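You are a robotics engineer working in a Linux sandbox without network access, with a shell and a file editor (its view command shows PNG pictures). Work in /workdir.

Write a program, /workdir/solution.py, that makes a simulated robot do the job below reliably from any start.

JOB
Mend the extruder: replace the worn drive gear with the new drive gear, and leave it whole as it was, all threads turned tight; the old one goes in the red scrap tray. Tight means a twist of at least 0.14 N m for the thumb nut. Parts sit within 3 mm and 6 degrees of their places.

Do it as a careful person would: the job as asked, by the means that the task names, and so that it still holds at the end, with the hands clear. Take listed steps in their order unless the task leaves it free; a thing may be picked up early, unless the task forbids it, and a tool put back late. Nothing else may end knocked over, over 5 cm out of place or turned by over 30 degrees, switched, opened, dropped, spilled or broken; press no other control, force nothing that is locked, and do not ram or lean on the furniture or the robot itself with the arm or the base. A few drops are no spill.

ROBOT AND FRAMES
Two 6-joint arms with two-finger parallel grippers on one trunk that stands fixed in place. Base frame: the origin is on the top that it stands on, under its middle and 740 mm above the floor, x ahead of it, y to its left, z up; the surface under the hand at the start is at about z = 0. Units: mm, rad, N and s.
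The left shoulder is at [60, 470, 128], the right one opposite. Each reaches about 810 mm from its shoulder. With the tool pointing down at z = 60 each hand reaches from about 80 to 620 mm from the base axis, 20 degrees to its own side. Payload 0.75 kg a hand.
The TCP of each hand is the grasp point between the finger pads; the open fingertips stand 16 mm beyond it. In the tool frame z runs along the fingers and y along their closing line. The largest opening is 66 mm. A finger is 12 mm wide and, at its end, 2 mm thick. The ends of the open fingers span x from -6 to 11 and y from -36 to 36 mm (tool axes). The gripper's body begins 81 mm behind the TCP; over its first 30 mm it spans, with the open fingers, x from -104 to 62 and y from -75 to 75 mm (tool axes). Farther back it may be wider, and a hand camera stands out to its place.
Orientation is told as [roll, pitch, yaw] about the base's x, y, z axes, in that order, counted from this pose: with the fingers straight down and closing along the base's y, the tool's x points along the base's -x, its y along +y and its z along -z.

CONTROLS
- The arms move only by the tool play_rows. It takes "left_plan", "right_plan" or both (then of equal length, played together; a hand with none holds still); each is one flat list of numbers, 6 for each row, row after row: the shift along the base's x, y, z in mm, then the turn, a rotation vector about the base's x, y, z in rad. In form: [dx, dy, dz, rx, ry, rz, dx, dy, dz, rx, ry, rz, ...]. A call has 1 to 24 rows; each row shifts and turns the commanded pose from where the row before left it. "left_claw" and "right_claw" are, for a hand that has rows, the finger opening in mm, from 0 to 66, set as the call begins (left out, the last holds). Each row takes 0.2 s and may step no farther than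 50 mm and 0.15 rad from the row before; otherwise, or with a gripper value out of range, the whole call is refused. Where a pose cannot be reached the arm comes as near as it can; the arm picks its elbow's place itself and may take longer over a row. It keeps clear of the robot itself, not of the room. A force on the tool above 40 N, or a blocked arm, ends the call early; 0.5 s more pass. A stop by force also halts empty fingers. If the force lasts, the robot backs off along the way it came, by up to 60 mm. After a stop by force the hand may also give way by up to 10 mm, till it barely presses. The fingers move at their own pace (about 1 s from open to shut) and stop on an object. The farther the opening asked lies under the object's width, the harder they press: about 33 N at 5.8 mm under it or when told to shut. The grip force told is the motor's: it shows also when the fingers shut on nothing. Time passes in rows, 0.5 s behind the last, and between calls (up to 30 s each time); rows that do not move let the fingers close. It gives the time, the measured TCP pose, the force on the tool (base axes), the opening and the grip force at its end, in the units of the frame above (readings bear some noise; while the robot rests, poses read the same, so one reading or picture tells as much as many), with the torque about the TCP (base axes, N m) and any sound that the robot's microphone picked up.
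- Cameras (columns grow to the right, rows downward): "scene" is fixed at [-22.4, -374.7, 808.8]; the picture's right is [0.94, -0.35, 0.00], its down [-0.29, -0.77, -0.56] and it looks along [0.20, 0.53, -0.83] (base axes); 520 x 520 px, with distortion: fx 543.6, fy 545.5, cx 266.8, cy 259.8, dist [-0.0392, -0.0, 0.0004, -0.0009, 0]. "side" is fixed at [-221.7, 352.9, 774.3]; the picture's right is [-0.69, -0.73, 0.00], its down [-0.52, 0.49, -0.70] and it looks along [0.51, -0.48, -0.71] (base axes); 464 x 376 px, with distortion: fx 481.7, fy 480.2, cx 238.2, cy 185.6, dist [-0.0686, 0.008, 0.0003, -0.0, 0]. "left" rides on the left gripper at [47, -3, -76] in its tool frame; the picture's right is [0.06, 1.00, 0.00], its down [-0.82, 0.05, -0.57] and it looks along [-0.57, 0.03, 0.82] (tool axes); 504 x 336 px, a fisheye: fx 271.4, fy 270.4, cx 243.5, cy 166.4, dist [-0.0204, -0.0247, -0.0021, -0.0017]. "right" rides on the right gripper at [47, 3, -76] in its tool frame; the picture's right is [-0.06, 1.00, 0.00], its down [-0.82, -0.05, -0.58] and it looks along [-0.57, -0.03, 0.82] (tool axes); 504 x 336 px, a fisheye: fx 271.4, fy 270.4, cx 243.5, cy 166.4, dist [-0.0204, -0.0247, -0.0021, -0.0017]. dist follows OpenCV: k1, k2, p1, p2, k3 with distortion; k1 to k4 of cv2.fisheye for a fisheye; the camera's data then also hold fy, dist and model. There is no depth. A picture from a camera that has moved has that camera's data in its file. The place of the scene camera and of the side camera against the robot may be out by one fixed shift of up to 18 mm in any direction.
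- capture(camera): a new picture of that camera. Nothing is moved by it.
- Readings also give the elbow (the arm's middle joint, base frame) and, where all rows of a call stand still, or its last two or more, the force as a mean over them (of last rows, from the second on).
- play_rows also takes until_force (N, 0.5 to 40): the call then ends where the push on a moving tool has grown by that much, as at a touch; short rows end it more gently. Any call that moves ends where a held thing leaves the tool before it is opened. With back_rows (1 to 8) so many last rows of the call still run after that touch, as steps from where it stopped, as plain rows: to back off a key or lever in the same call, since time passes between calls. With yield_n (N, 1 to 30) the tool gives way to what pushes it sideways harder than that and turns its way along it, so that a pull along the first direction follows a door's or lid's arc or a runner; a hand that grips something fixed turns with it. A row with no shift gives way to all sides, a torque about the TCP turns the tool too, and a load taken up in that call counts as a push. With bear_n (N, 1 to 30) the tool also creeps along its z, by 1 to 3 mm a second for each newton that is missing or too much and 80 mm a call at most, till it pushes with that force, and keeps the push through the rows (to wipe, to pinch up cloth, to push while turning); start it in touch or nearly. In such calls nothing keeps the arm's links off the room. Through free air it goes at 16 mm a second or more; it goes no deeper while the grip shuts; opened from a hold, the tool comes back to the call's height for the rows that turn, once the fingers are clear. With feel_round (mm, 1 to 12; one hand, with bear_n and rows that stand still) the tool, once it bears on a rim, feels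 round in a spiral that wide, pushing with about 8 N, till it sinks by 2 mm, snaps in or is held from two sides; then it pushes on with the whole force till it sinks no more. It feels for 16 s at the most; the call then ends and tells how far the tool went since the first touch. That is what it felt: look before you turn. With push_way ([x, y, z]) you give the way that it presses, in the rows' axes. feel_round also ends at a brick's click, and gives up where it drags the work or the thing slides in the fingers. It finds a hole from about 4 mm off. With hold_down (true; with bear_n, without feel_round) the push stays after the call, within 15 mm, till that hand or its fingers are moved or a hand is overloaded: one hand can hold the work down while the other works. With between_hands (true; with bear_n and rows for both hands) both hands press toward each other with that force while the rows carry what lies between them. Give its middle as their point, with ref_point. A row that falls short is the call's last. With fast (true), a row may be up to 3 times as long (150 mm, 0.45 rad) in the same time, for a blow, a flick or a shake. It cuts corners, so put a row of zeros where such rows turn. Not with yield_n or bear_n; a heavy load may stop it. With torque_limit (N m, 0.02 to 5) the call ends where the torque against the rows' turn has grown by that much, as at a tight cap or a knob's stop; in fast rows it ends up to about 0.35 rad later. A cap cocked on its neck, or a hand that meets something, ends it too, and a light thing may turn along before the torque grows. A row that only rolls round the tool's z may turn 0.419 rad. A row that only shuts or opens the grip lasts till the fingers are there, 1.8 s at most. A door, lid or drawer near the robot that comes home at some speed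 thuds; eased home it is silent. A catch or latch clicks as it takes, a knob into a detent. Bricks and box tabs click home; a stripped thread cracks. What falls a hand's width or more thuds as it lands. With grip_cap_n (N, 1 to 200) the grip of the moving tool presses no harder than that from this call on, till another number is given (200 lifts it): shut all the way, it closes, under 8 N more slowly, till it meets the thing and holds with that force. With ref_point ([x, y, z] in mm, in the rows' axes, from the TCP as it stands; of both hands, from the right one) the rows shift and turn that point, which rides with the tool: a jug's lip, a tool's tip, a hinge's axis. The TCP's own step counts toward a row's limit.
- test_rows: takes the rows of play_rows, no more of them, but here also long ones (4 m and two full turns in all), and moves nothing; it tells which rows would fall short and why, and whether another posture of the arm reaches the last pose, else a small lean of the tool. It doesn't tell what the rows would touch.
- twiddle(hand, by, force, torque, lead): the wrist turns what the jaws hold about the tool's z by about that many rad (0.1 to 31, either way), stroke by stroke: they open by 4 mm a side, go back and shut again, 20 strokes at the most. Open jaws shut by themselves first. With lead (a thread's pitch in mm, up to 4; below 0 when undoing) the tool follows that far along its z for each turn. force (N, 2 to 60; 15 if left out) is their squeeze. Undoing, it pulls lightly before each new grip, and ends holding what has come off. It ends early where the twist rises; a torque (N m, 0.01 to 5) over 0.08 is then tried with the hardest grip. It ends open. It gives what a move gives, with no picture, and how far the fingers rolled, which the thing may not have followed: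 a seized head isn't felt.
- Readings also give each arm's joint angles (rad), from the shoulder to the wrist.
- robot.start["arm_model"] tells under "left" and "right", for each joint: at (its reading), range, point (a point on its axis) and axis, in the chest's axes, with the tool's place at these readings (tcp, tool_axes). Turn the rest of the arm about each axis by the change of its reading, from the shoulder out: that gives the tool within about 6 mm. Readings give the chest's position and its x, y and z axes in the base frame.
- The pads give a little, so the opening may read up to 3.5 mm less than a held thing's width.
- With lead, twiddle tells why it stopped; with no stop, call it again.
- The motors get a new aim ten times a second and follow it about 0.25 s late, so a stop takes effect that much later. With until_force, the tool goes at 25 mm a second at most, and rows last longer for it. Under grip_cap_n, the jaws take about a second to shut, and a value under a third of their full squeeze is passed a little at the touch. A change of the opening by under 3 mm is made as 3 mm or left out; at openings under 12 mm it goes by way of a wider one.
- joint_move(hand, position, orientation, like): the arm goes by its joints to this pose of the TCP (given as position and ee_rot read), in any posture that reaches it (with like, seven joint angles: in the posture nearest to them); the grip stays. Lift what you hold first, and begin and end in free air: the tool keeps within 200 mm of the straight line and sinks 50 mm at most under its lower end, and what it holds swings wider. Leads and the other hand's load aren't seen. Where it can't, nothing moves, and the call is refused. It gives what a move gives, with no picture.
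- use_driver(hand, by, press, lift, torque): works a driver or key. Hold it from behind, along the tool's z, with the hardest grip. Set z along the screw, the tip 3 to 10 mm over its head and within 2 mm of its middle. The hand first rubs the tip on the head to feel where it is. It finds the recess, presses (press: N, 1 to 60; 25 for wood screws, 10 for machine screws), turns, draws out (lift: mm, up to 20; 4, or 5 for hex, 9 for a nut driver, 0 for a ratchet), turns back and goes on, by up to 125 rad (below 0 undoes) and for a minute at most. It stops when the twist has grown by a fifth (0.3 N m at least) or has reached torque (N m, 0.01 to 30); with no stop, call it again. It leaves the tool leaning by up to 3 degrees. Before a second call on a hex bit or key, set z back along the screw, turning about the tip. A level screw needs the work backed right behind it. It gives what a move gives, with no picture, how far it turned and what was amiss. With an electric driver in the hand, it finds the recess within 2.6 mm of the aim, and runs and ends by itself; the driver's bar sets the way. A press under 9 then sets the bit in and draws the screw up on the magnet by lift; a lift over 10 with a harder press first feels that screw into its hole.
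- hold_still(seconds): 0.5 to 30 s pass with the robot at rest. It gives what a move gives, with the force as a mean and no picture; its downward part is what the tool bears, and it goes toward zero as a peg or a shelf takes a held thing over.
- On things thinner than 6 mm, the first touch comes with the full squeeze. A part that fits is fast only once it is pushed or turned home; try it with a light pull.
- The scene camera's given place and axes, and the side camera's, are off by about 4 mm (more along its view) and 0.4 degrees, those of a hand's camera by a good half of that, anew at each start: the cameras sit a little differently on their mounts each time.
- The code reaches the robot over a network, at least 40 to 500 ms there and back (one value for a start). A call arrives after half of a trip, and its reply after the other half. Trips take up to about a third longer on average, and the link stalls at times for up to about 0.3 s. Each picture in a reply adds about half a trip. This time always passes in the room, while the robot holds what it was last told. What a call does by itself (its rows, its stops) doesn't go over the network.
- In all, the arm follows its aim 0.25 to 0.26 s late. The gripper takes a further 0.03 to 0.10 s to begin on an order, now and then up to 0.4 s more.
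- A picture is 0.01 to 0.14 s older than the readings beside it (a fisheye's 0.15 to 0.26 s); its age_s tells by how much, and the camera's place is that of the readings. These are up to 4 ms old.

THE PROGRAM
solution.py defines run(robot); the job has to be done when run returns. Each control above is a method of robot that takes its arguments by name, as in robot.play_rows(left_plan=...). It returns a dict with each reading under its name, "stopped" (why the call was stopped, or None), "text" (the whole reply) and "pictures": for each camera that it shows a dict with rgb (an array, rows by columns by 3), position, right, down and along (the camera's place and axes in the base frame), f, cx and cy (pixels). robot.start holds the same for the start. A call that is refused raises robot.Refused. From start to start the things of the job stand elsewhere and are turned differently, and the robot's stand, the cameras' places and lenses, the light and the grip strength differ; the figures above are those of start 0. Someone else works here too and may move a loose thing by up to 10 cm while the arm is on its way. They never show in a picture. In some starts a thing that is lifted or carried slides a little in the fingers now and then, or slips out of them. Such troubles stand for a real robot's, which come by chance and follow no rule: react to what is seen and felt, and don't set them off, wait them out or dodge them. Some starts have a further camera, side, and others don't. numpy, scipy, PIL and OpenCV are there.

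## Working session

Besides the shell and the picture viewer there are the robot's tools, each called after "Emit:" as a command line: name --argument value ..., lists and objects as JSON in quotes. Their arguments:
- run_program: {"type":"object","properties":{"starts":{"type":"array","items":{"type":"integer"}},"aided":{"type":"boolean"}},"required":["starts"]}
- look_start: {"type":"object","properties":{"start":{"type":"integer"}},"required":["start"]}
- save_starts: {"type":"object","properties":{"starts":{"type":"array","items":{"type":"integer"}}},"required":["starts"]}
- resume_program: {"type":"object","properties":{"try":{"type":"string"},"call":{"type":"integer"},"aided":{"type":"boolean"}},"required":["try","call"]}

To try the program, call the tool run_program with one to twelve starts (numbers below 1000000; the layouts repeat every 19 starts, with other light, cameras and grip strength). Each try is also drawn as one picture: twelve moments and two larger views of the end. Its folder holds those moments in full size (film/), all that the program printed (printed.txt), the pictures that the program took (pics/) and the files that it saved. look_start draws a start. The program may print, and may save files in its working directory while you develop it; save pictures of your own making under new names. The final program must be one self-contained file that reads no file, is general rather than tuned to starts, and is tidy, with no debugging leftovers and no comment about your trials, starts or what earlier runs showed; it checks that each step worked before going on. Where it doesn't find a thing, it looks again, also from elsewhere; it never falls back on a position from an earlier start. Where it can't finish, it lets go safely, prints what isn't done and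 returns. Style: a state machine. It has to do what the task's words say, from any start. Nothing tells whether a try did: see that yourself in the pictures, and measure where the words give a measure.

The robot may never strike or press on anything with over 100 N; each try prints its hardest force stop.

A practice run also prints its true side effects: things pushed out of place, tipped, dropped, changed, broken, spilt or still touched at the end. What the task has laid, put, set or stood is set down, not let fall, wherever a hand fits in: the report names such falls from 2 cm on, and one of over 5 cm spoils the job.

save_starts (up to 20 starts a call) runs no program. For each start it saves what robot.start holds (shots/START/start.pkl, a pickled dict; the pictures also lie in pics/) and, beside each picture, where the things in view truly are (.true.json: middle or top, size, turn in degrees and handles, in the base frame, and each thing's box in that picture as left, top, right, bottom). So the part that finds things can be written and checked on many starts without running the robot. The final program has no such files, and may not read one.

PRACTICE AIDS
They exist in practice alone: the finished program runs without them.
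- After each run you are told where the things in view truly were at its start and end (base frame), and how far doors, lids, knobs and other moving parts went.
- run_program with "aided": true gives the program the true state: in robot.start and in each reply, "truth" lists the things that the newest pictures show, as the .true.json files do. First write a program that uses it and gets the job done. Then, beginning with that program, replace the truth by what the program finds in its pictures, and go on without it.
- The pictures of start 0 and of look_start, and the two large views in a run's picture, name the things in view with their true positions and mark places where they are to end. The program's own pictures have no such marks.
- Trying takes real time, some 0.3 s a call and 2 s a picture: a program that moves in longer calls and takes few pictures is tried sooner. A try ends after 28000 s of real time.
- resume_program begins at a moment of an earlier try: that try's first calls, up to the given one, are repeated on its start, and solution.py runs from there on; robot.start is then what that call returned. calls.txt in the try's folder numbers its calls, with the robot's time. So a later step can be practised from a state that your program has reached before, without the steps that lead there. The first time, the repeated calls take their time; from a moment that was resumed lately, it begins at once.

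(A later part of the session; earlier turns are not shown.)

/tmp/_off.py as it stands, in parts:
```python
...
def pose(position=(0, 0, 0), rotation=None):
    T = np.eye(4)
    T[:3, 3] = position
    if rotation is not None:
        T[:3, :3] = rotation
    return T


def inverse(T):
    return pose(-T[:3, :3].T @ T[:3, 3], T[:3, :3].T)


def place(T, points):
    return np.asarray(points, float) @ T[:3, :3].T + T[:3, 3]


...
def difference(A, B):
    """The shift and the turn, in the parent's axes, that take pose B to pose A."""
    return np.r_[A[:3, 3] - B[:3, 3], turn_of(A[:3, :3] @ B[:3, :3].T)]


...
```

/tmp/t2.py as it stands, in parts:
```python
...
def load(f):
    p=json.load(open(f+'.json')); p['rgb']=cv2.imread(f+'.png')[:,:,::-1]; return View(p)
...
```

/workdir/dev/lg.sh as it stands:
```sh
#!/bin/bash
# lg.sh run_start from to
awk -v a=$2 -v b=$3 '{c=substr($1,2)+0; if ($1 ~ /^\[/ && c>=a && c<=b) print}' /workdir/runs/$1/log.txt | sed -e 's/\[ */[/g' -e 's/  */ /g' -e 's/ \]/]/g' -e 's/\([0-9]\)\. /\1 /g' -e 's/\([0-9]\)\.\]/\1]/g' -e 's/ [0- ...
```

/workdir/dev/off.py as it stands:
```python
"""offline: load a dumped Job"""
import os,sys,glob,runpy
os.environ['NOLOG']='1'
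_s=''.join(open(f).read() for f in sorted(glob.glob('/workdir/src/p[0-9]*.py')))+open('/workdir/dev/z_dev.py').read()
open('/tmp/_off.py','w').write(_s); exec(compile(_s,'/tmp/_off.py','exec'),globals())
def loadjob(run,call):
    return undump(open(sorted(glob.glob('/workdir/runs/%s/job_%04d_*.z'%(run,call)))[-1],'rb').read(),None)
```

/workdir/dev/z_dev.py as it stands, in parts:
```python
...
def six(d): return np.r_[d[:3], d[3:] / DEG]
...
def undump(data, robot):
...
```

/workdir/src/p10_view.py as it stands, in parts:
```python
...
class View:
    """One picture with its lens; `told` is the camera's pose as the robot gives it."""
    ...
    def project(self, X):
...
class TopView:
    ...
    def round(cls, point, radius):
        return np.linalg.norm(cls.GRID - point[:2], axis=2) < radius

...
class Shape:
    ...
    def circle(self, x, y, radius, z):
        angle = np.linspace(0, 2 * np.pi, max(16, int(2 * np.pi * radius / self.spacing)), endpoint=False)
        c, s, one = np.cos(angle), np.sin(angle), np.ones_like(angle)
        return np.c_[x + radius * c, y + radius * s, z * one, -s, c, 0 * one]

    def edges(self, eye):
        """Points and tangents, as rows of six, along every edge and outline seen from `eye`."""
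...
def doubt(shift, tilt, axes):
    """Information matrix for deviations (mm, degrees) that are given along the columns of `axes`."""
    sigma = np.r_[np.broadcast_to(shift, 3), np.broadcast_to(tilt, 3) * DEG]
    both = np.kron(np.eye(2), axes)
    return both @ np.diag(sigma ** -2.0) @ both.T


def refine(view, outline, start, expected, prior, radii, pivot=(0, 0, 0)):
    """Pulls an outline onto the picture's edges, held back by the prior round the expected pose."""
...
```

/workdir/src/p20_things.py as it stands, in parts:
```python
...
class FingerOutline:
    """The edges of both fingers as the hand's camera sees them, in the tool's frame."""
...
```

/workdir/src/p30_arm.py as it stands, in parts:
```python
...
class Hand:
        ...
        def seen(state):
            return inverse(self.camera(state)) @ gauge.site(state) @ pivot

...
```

```bash
cd /workdir; W=130 dev/lg.sh 027_start28 0 30 | cut -c1-125; echo; W=130 dev/lg.sh 027_start28 330 410 | grep -v settle | cut -c1-105; python3 dev/pics.py 2>&1 | tail -1; cat dev/pics.py; ls runs/027_start28/pics | head -20
```

```text
0 STATE prepare None
3 move l prepare [230 330 230] miss [0.6 -0 -0.9 -0 0.4 -0.4] F [1 -1.6 1.5] op 66.0
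7 move r prepare [230 -330 230] miss [-0.3 0.6 -1.1 0 0.2 0.1] F [1.6 0.5 1.3] op 66.0
10 move r prepare [190 -330 230] miss [-0.4 0.2 -0 -0.1 0.2 -0.3] F [2.3 1.2 1.7] op 66.0
13 move r prepare [260 -330 230] miss [1.5 -1.3 0.7 -0 -0.2 0.3] F [-2.1 -0.6 -1.8] op 66.0
15 TROUBLE prepare Trouble the right camera does not show its fingers
15 STATE recover None
19 STATE prepare None
20 move l prepare [230 330 230] miss [-0 -1 -0.5 0.2 0.1 0.1] F [-0.5 0.5 -1.1] op 66.0
23 move r prepare [230 -330 230] miss [-0.8 0.5 -0.8 -0.2 0.2 -0.1] F [1.7 0.9 1.4] op 66.0
26 move r prepare [190 -330 230] miss [0 0.7 -0.3 -0.2 0.1 -0] F [0.4 -0.1 0.5] op 66.0
29 move r prepare [260 -330 230] miss [0.1 -0.1 0.7 0.3 -0.2 0.5] F [-1.7 -0.4 -1.3] op 66.0

331 fit 39 nut ag 0.14 n 77 moved [-0 0.4 0.2 -0 -0 -0]
331 fit 40 nut ag 0.19 n 78 moved [0.2 1.4 1.2 1.6 -0.1 -0.1]
331 hold thumb nut [-0.2 0 13.6] lean -0.1
332 move r let_down [220 -268.2 34.7] miss [-0.3 -1.1 -0.4 -0 -0.1 -0.1] F [0.3 0.7 1.3] op 20.6
334 fit 41 nut ag 0.14 n 77 moved [-0 0.4 0.2 -0.1 -0 -0]
334 fit 42 nut ag 0.27 n 80 moved [0.3 1.6 0.9 1.3 -0.1 -0]
334 hold thumb nut [-0.2 0 13.6] lean -0.1
335 move r let_down [220 -268.2 25.7] miss [0.3 -0.4 -0.7 -0.1 0.2 0.2] F [1.3 0.3 1.1] op 20.6
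336 move r feel [220 -268.2 24.9] miss [0.2 -0.5 -0.1 -0.1 0 0.2] F [-0.7 -0.5 0.5] op 20.6
337 move r feel [220 -268.2 23.4] miss [0.2 -0.6 0.3 -0.3 0.2 -0.1] F [-0.3 1 1.6] op 20.6
338 move r feel [220 -268.2 21.9] miss [-0.1 0.5 0.7 -0 0 -0.1] F [-1.5 -1.9 -0.2] op 20.6
339 move r feel [220 -268.2 20.5] miss [-0.9 -0.8 -0.1 -0.3 0.2 0] F [-0.1 0.5 1.2] op 20.6
340 move r feel [220 -268.2 19] miss [-0.8 -0.8 -1.5 -0.3 0.2 0] F [-0.1 -0.6 9.5] op 20.6
341 move r feel [220 -268.2 17.6] miss [-0.8 -0.8 -2.8 -0.3 0.2 0] F [-1.2 -1.4 17.8] op 20.6
343 grip 36.1 -> 36.5 0.0 F [0.5 0.6 0.1]
344 move r lift [222.5 -266.7 55.6] miss [-0.2 -0.2 0.9 0.1 0 0] F [-0.1 0 -2.9] op 36.5
344 STATE lift_off ('fan', 'fitted')
345 move r travel [254.3 -64.5 128] miss [-0.3 -0.8 0.8 0 0 0.2] F [-0.5 -0.3 1] op 64.6
347 fit 43 frame ag 0.71 n 871 moved [2.2 1.6 1.7 -0.2 0 -0.1]
348 move r lift_off [254.2 -64.6 108.7] miss [-1.2 -0.8 -0.2 -0.1 0.1 0.1] F [0.3 -0.3 1.5] op 64.6
350 fit 44 frame ag 0.67 n 875 moved [0.2 1.4 0.8 -0.1 -0.2 -0.1]
352 move r feel [254.1 -64.6 102.1] miss [0.2 0.4 1.5 0 0.2 -0.1] F [0.5 1.2 1.5] op 64.6
353 move r feel [254.1 -64.6 97.4] miss [-0.2 0.5 -0.1 0.1 0.2 -0.1] F [-0.8 0.1 1.2] op 64.6
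354 move r feel [254.1 -64.6 92.7] miss [0.1 0.1 0.2 0.1 0.2 -0.2] F [0.7 1.2 1.8] op 64.6
355 grip 0 -> 48.7 32.8 F [0.4 0.6 4.9]
356 move r feel [254.7 -64.6 97.1] miss [-0.3 -0.4 1.7 0.2 -0.1 0] F [-0.8 -0.9 -2.4] op 48.7
357 move r feel [254.7 -64.6 102.3] miss [-0.3 -0.6 2.4 0.2 -0.1 0] F [-0.4 -0.7 -2.4] op 48.7
358 move r feel [254.7 -64.6 107.5] miss [0 -0.3 1.7 0.2 -0.1 0] F [0.3 0.1 -2] op 48.7
359 move r feel [254.7 -64.6 112.7] miss [0.4 -0 2.2 0.2 -0.1 -0.1] F [0.6 -0.4 -2.4] op 48.7
360 move r feel [254.7 -64.6 117.9] miss [-0.3 -0.5 2.1 0.2 -0.1 -0.1] F [-0.5 -0.3 -1.7] op 48.7
361 move r draw_off [254.7 -64.6 138] miss [-0.2 -0.2 2.6 -0 0.1 -0.1] F [0.4 0.3 -1.4] op 48.7
363 fit 45 fan ag 0.41 n 305 moved [0.2 0.5 0.4 0.3 -0 0.1]
363 fit 46 fan ag 0.86 n 316 moved [1.8 0.4 0.4 0.4 -0.2 0.2]
363 hold fan [1.8 1.7 11.5] lean 0.4
363 STATE set_down ('fan', 'held')
364 move r travel [305.7 -254.3 116.8] miss [2.6 -1.7 -1 0.2 0 -0] F [0 0.6 1.1] op 48.7
366 fit 47 fan ag 0.87 n 315 moved [0.1 -0 0.1 -0.1 0 0]
366 hold fan [1.8 1.8 11.6] lean 0.4
367 move r let_down [305.7 -254.3 30.8] miss [-0.9 0.1 -0.2 -0 -0.1 -0.1] F [0.7 1.2 1.1] op 48.7
369 fit 48 fan ag 0.91 n 315 moved [-0 0 -0.1 0.1 -0 0]
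369 hold fan [1.8 1.8 11.5] lean 0.4
370 move r let_down [305.7 -254.3 21.8] miss [-0.2 0.6 0.3 -0 -0 -0.1] F [0.3 -0.1 1.5] op 48.7
371 move r feel [305.7 -254.3 20.2] miss [0.3 0.4 -0.5 0.1 -0.1 -0.1] F [-0.5 -1.8 3.9] op 48.7
372 move r feel [305.7 -254.3 18.8] miss [0.2 0.3 -1.7 -0 -0.1 -0.1] F [-1.2 -0.6 10.5] op 48.7
373 move r feel [305.7 -254.3 17.4] miss [0.2 0.2 -3.1 -0.1 -0 0.2] F [-2.8 -3.1 14.4] op 48.7
375 grip 64.8 -> 63.8 0.0 F [-5.8 -1.7 7.9]
376 move r lift [301.4 -254.2 56.2] miss [-0.7 -0 0.3 0 0 -0] F [0.2 -0.2 -1.4] op 64.8
376 STATE lift_off ('spacer', 'fitted')
377 move r travel [234.2 -44.5 128] miss [-1.6 0.4 -0.2 0 0.1 -0.1] F [0.2 1.2 0.8] op 26.9
379 fit 49 frame ag 0.80 n 634 moved [1.3 1.2 1.3 -0.2 -0.1 0.2]
380 move r lift_off [234.1 -44.6 97.5] miss [0.2 -0.6 0.9 -0.2 0 0.2] F [0.3 0.9 1.4] op 26.9
382 fit 50 frame ag 0.76 n 548 moved [0.1 1.1 1.5 -0.2 -0.1 0.1]
383 move r feel [233.8 -44.7 92.8] miss [0.2 -0.3 0.6 0.2 -0 0.2] F [-0.2 0.5 0.6] op 26.9
384 move r feel [233.8 -44.7 89] miss [-0 -0.3 -1.7 -0.1 -0.2 0.2] F [0.7 2.6 0.7] op 26.9
385 move r feel [233.8 -44.7 85.3] miss [0.7 -0.4 -1.2 0 -0.1 0] F [0.3 1.5 0.9] op 26.9
386 move r feel [233.8 -44.7 81.5] miss [-0.1 -0.7 -4.5 -0.1 0.1 0.1] F [-0.4 0.3 6.8] op 26.6
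386 TROUBLE lift_off Trouble the fingers do not get down beside the spacer
386 STATE recover ('spacer', 'fitted')
388 grip 26.9 -> 26.9 0.0 F [0.1 -1.7 -0.2]
389 move r lift [233.6 -44.2 138] miss [-1.3 -1.5 -0.5 0.3 0.1 -0] F [-0.1 -0.7 -2.3] op 26.9
390 STATE lift_off ('spacer', 'fitted')
391 move r travel [233.8 -44.7 128] miss [0 0.2 -1.1 0.2 -0 0] F [-0.3 0.4 1.5] op 26.9
393 fit 51 frame ag 0.75 n 564 moved [0.5 0.3 0.5 -0.1 -0.2 0.2]
394 move r lift_off [233.8 -44.8 97.5] miss [0 -0.1 0.5 -0.3 0 -0.2] F [-0.7 -0.2 1.8] op 26.9
396 fit 52 frame ag 0.70 n 532 moved [0.3 0.9 0.5 -0.2 -0.1 -0.1]
397 move r feel [233.7 -44.8 91.3] miss [-0.1 -0.9 -0.1 -0 0.1 0.4] F [-0.4 0.8 2] op 26.9
398 move r feel [233.7 -44.8 86.4] miss [-0.4 -0.7 -0.6 0 0.1 0.3] F [0.4 0.9 1.7] op 26.9
399 move r feel [233.7 -44.8 81.5] miss [-1 -1.5 -3.8 -0.4 0.4 0.2] F [-0.2 0.6 11.2] op 26.6
405 grip 0 -> 10.1 33.3 F [1 0.2 17.5]
406 move r feel [234.4 -43.9 91.4] miss [0.4 0.6 4.3 0.2 -0.2 0.1] F [1.8 3.6 -3.7] op 10.1
407 move r feel [234.4 -43.9 96.7] miss [0.4 0.6 6.3 0.5 -0.4 0.1] F [2.6 4.3 -4.5] op 10.1
408 move r feel [234.4 -43.9 102] miss [0.5 0.3 9 0.6 -0.5 0.1] F [3.5 5.3 -5.1] op 10.1
408 TROUBLE lift_off Trouble the spacer sticks
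408 STATE recover ('spacer', 'held')
410 move r feel [234 -44.2 97.3] miss [-0.4 -0 -0.5 -0 0.1 -0.1] F [0.7 0.2 -1.3] op 10.1
IndexError: list index out of range
"""pics.py run:call ... : whole pictures (turned), cropped to the middle"""
import sys,glob,cv2,numpy as np,os
ims=[];S=float(os.environ.get('S',1))
for a in sys.argv[1:]:
    r,c=a.split(':'); fs=sorted(glob.glob('/workdir/runs/%s/pics/*.png'%r),key=lambda f:int(os.path.basename(f).split('_')[0])); f=[f for f in fs if int(os.path.basename(f).split('_')[0])>=int(c)][0]
    im=cv2.imread(f)[:300,95:395][::-1,::-1]; im=cv2.resize(np.ascontiguousarray(im),None,fx=S,fy=S,interpolation=cv2.INTER_CUBIC); cv2.putText(im,r+' '+os.path.basename(f),(2,12),0,.4,(0,255,255),1); ims.append(im)
C=int(os.environ.get('C',4)); ims+=[0*ims[0]]*(-len(ims)%C); cv2.imwrite('/tmp/v.png',np.vstack([np.hstack(ims[i:i+C]) for i in range(0,len(ims),C)]))
000_left.json
000_left.png
000_right.json
000_right.png
000_scene.json
000_scene.png
000_side.json
000_side.png
006_left.json
006_left.png
011_right.json
011_right.png
014_right.json
014_right.png
018_right.json
018_right.png
026_left.json
026_left.png
029_right.json
029_right.png
```

```bash
cd /workdir; cat > dev/t_mount.py <<'E'
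import sys,json; sys.path.insert(0,'/workdir/dev')
import off; from off import *
def loadpic(f):
    p=json.load(open(f[:-3]+'json')); p['rgb']=cv2.imread(f)[...,::-1].copy(); return p
def draw(v,seen,o,col,im,S=2):
    for u in v.project(place(seen,o.edges[:,:3])): cv2.circle(im,tuple(int(x) for x in (u+.5)*S),1,col,-1)
if __name__=='__main__':
    j=undump(open(sorted(glob.glob('runs/027_start28/job_*.z'))[0],'rb').read(),None); h=j.hands[1]; print(six(difference(h.mount,h.told_mount)), six(difference(j.hands[0].mount,j.hands[0].told_mount)))
    ims=[]
    for f in sorted(glob.glob('runs/027_start28/pics/0[0-3]*_right.png'))[:7]:
        v=View(loadpic(f)); told=inverse(h.told_mount); o=FingerOutline(66)
        fit=refine(v,o,told,told,doubt(2,0.2,np.eye(3)),(16,12,8,5,3,2,2),h.told_mount[:3,3]); print(f,round(fit.agreement,2),six(difference(inverse(fit.seen),h.told_mount)))
        im=cv2.resize(v.rgb.astype(np.uint8),None,fx=2,fy=2,interpolation=cv2.INTER_CUBIC); draw(v,told,o,(255,0,0),im); draw(v,fit.seen,o,(0,255,0),im); ims.append(im[160:560])
    cv2.imwrite('/tmp/v.png',np.vstack([ims[1],ims[6]])[...,::-1])
E
python3 dev/t_mount.py
```

```text
[ 0.8  -0.39  0.03 -0.04  0.03  0.02] [ 1.2  -0.37  2.29 -0.03  0.04 -0.08]
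runs/027_start28/pics/000_right.png 0.67 [-0.23  0.28  2.35 -0.02  0.03 -0.03]
runs/027_start28/pics/011_right.png 0.47 [ 0.75 -0.35  0.12 -0.04  0.03  0.02]
runs/027_start28/pics/014_right.png 0.42 [ 0.8  -0.34  0.09 -0.02  0.02  0.02]
runs/027_start28/pics/018_right.png 0.49 [ 0.74 -0.35  0.19 -0.04  0.03  0.02]
runs/027_start28/pics/029_right.png 0.48 [ 0.69 -0.32  0.28 -0.04  0.03  0.01]
runs/027_start28/pics/033_right.png 0.43 [ 0.79 -0.35  0.08 -0.02  0.02  0.01]
runs/027_start28/pics/036_right.png 0.5 [ 0.8  -0.39  0.03 -0.04  0.03  0.02]
```

View /tmp/v.png

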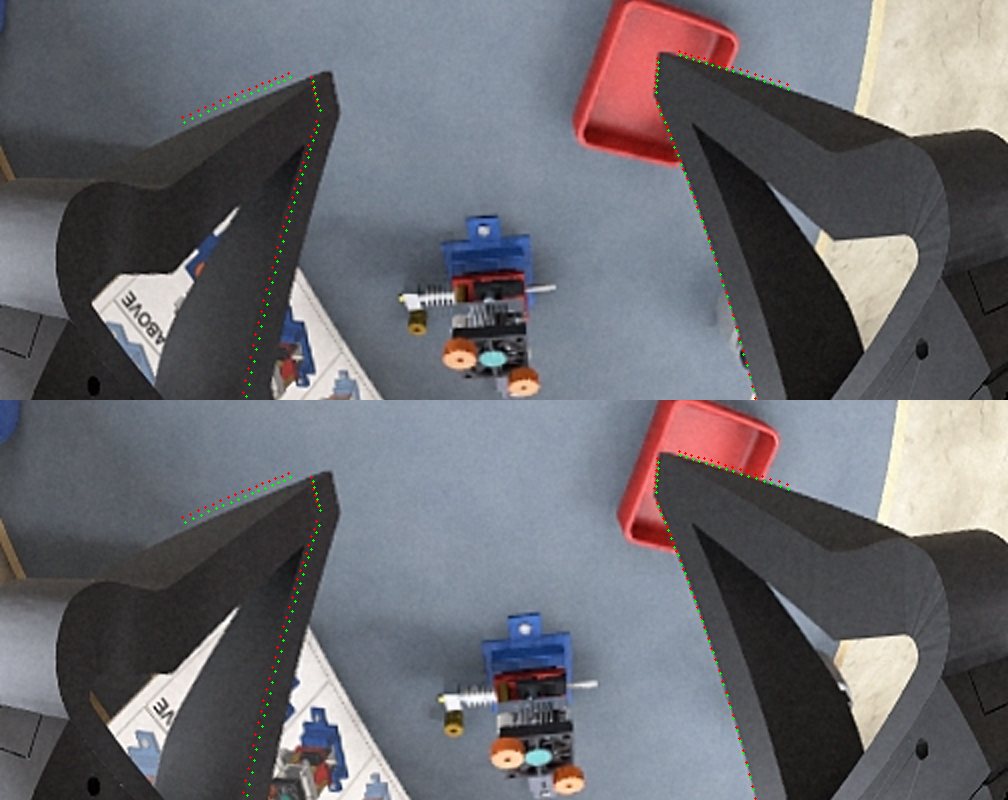

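```bash
cd /workdir; cat > /tmp/q.py <<'E'
import sys; sys.path.insert(0,'/workdir/dev')
from t_mount import *
import itertools,time
rows=[]; seen=set()
for d in sorted(glob.glob('runs/02*')+glob.glob('runs/01[59]*'),reverse=True):
    fs=sorted(glob.glob(d+'/job_*.z')); s=d.split('start')[1]
    if not fs or s in seen or not glob.glob(d+'/pics/006_left.png'): continue
    seen.add(s); j=undump(open(fs[0],'rb').read(),None)
    for h in j.hands:
        f=[f for f in sorted(glob.glob(d+'/pics/0[0-3]?_%s.png'%h.side)) if '000_' not in f][0]
        v=View(loadpic(f)); told=inverse(h.told_mount); o=FingerOutline(66); pr=doubt(2,0.2,np.eye(3)); t0=time.time()
        old=refine(v,o,told,told,pr,(16,12,8,5,3,2,2),h.told_mount[:3,3])
        F=[refine(v,o,pose(sh)@told,told,pr,(12,8,5,3,2,2),h.told_mount[:3,3]) for sh in itertools.product((0,-3,3),repeat=3)]
        b=max(F,key=lambda f:f.agreement); n=sum(np.linalg.norm(difference(f.seen,b.seen)[:3])<.4 for f in F)
        rows.append((s,h.side[0],round(old.agreement,2),round(b.agreement,2),n,six(difference(inverse(b.seen),h.told_mount)).round(1),round(np.linalg.norm(difference(old.seen,b.seen)[:3]),1)))
print(len(rows),time.time()-t0)
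for r in sorted(rows,key=lambda r:r[2])[:10]: print(*r)
print('differ',[(r[0],r[1],float(r[6])) for r in rows if r[6]>.4]); print('least best',sorted(float(r[3]) for r in rows)[:8]); print(np.std([r[5] for r in rows],axis=0),np.abs([r[5] for r in rows]).max(axis=0))
E
python3 /tmp/q.py
```

```text
10 0.42641329765319824
28 r 0.47 0.7 2 [-0.1 -4.8  2.7  0.   0.   0.1] 5.3
21 r 0.92 0.92 27 [-2.2 -2.5  1.3  0.1  0.  -0. ] 0.0
28 l 0.93 0.93 27 [ 1.2 -0.4  2.3 -0.   0.  -0.1] 0.0
27 r 0.94 0.95 19 [-2.2  0.7  3.9 -0.1  0.   0.1] 0.0
27 l 0.95 0.95 27 [ 0.7  2.3 -3.2  0.  -0.  -0.2] 0.0
31 l 0.96 0.96 27 [-2.4 -0.7  0.9 -0.2  0.   0.1] 0.0
21 l 0.96 0.96 27 [ 0.6  0.7  0.3 -0.1  0.  -0.1] 0.0
15 l 0.97 0.97 26 [ 2.4  3.  -0.6 -0.1  0.1 -0.1] 0.0
31 r 1.0 1.0 19 [-0.3  2.2  1.2 -0.2 -0.   0.2] 0.0
15 r 1.0 1.0 16 [ 0.1  3.4 -2.  -0.  -0.   0. ] 0.0
differ [('28', 'r', 5.3)]
least best [0.7, 0.92, 0.93, 0.95, 0.95, 0.96, 0.96, 0.97]
[1.52 2.45 2.04 0.09 0.03 0.12] [2.4 4.8 3.9 0.2 0.1 0.2]
```

```bash
cd /workdir; sed -i "s/ or not glob.glob(d+'\/pics\/006_left.png')//; s/itertools.product((0,-3,3),repeat=3)/itertools.product((0,-4,4),(0,-3,3,-6,6),(0,-4,4))/; s/pr=doubt(2,0.2/pr=doubt(2.5,0.25/" /tmp/q.py; cat >> /tmp/q.py <<'E'
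j=undump(open(sorted(glob.glob('runs/027_start28/job_*.z'))[0],'rb').read(),None); h=j.hands[1]; ims=[]
for f in ('011','000'):
    v=View(loadpic('runs/027_start28/pics/%s_right.png'%f)); told=inverse(h.told_mount)
    F=[refine(v,o,pose(sh)@told,told,pr,(12,8,5,3,2,2),h.told_mount[:3,3]) for sh in itertools.product((0,-4,4),(0,-3,3,-6,6),(0,-4,4))]
    b=max(F,key=lambda f:f.agreement); print(sorted(round(float(f.agreement),2) for f in F)[::-1][:12],six(difference(inverse(b.seen),h.told_mount)))
    im=cv2.resize(v.rgb.astype(np.uint8),None,fx=2,fy=2,interpolation=cv2.INTER_CUBIC); draw(v,b.seen,o,(0,255,0),im); ims.append(im[160:560])
cv2.imwrite('/tmp/v.png',np.vstack(ims)[...,::-1])
E
python3 /tmp/q.py; grep -o '"[fc][xy]*": [0-9.]*' runs/027_start28/pics/011_right.json | tr '\n' ' '
```

```text
"f": 271.4 "cx": 243.5 "cy": 166.4 "fy": 270.4 Traceback (most recent call last):
  File "/tmp/q.py", line 10, in <module>
    f=[f for f in sorted(glob.glob(d+'/pics/0[0-3]?_%s.png'%h.side)) if '000_' not in f][0]
      ~~~~~~~~~~~~~~~~~~~~~~~~~~~~~~~~~~~~~~~~~~~~~~~~~~~~~~~~~~~~~~~~~~~~~~~~~~~~~~~~~~^^^
IndexError: list index out of range
```

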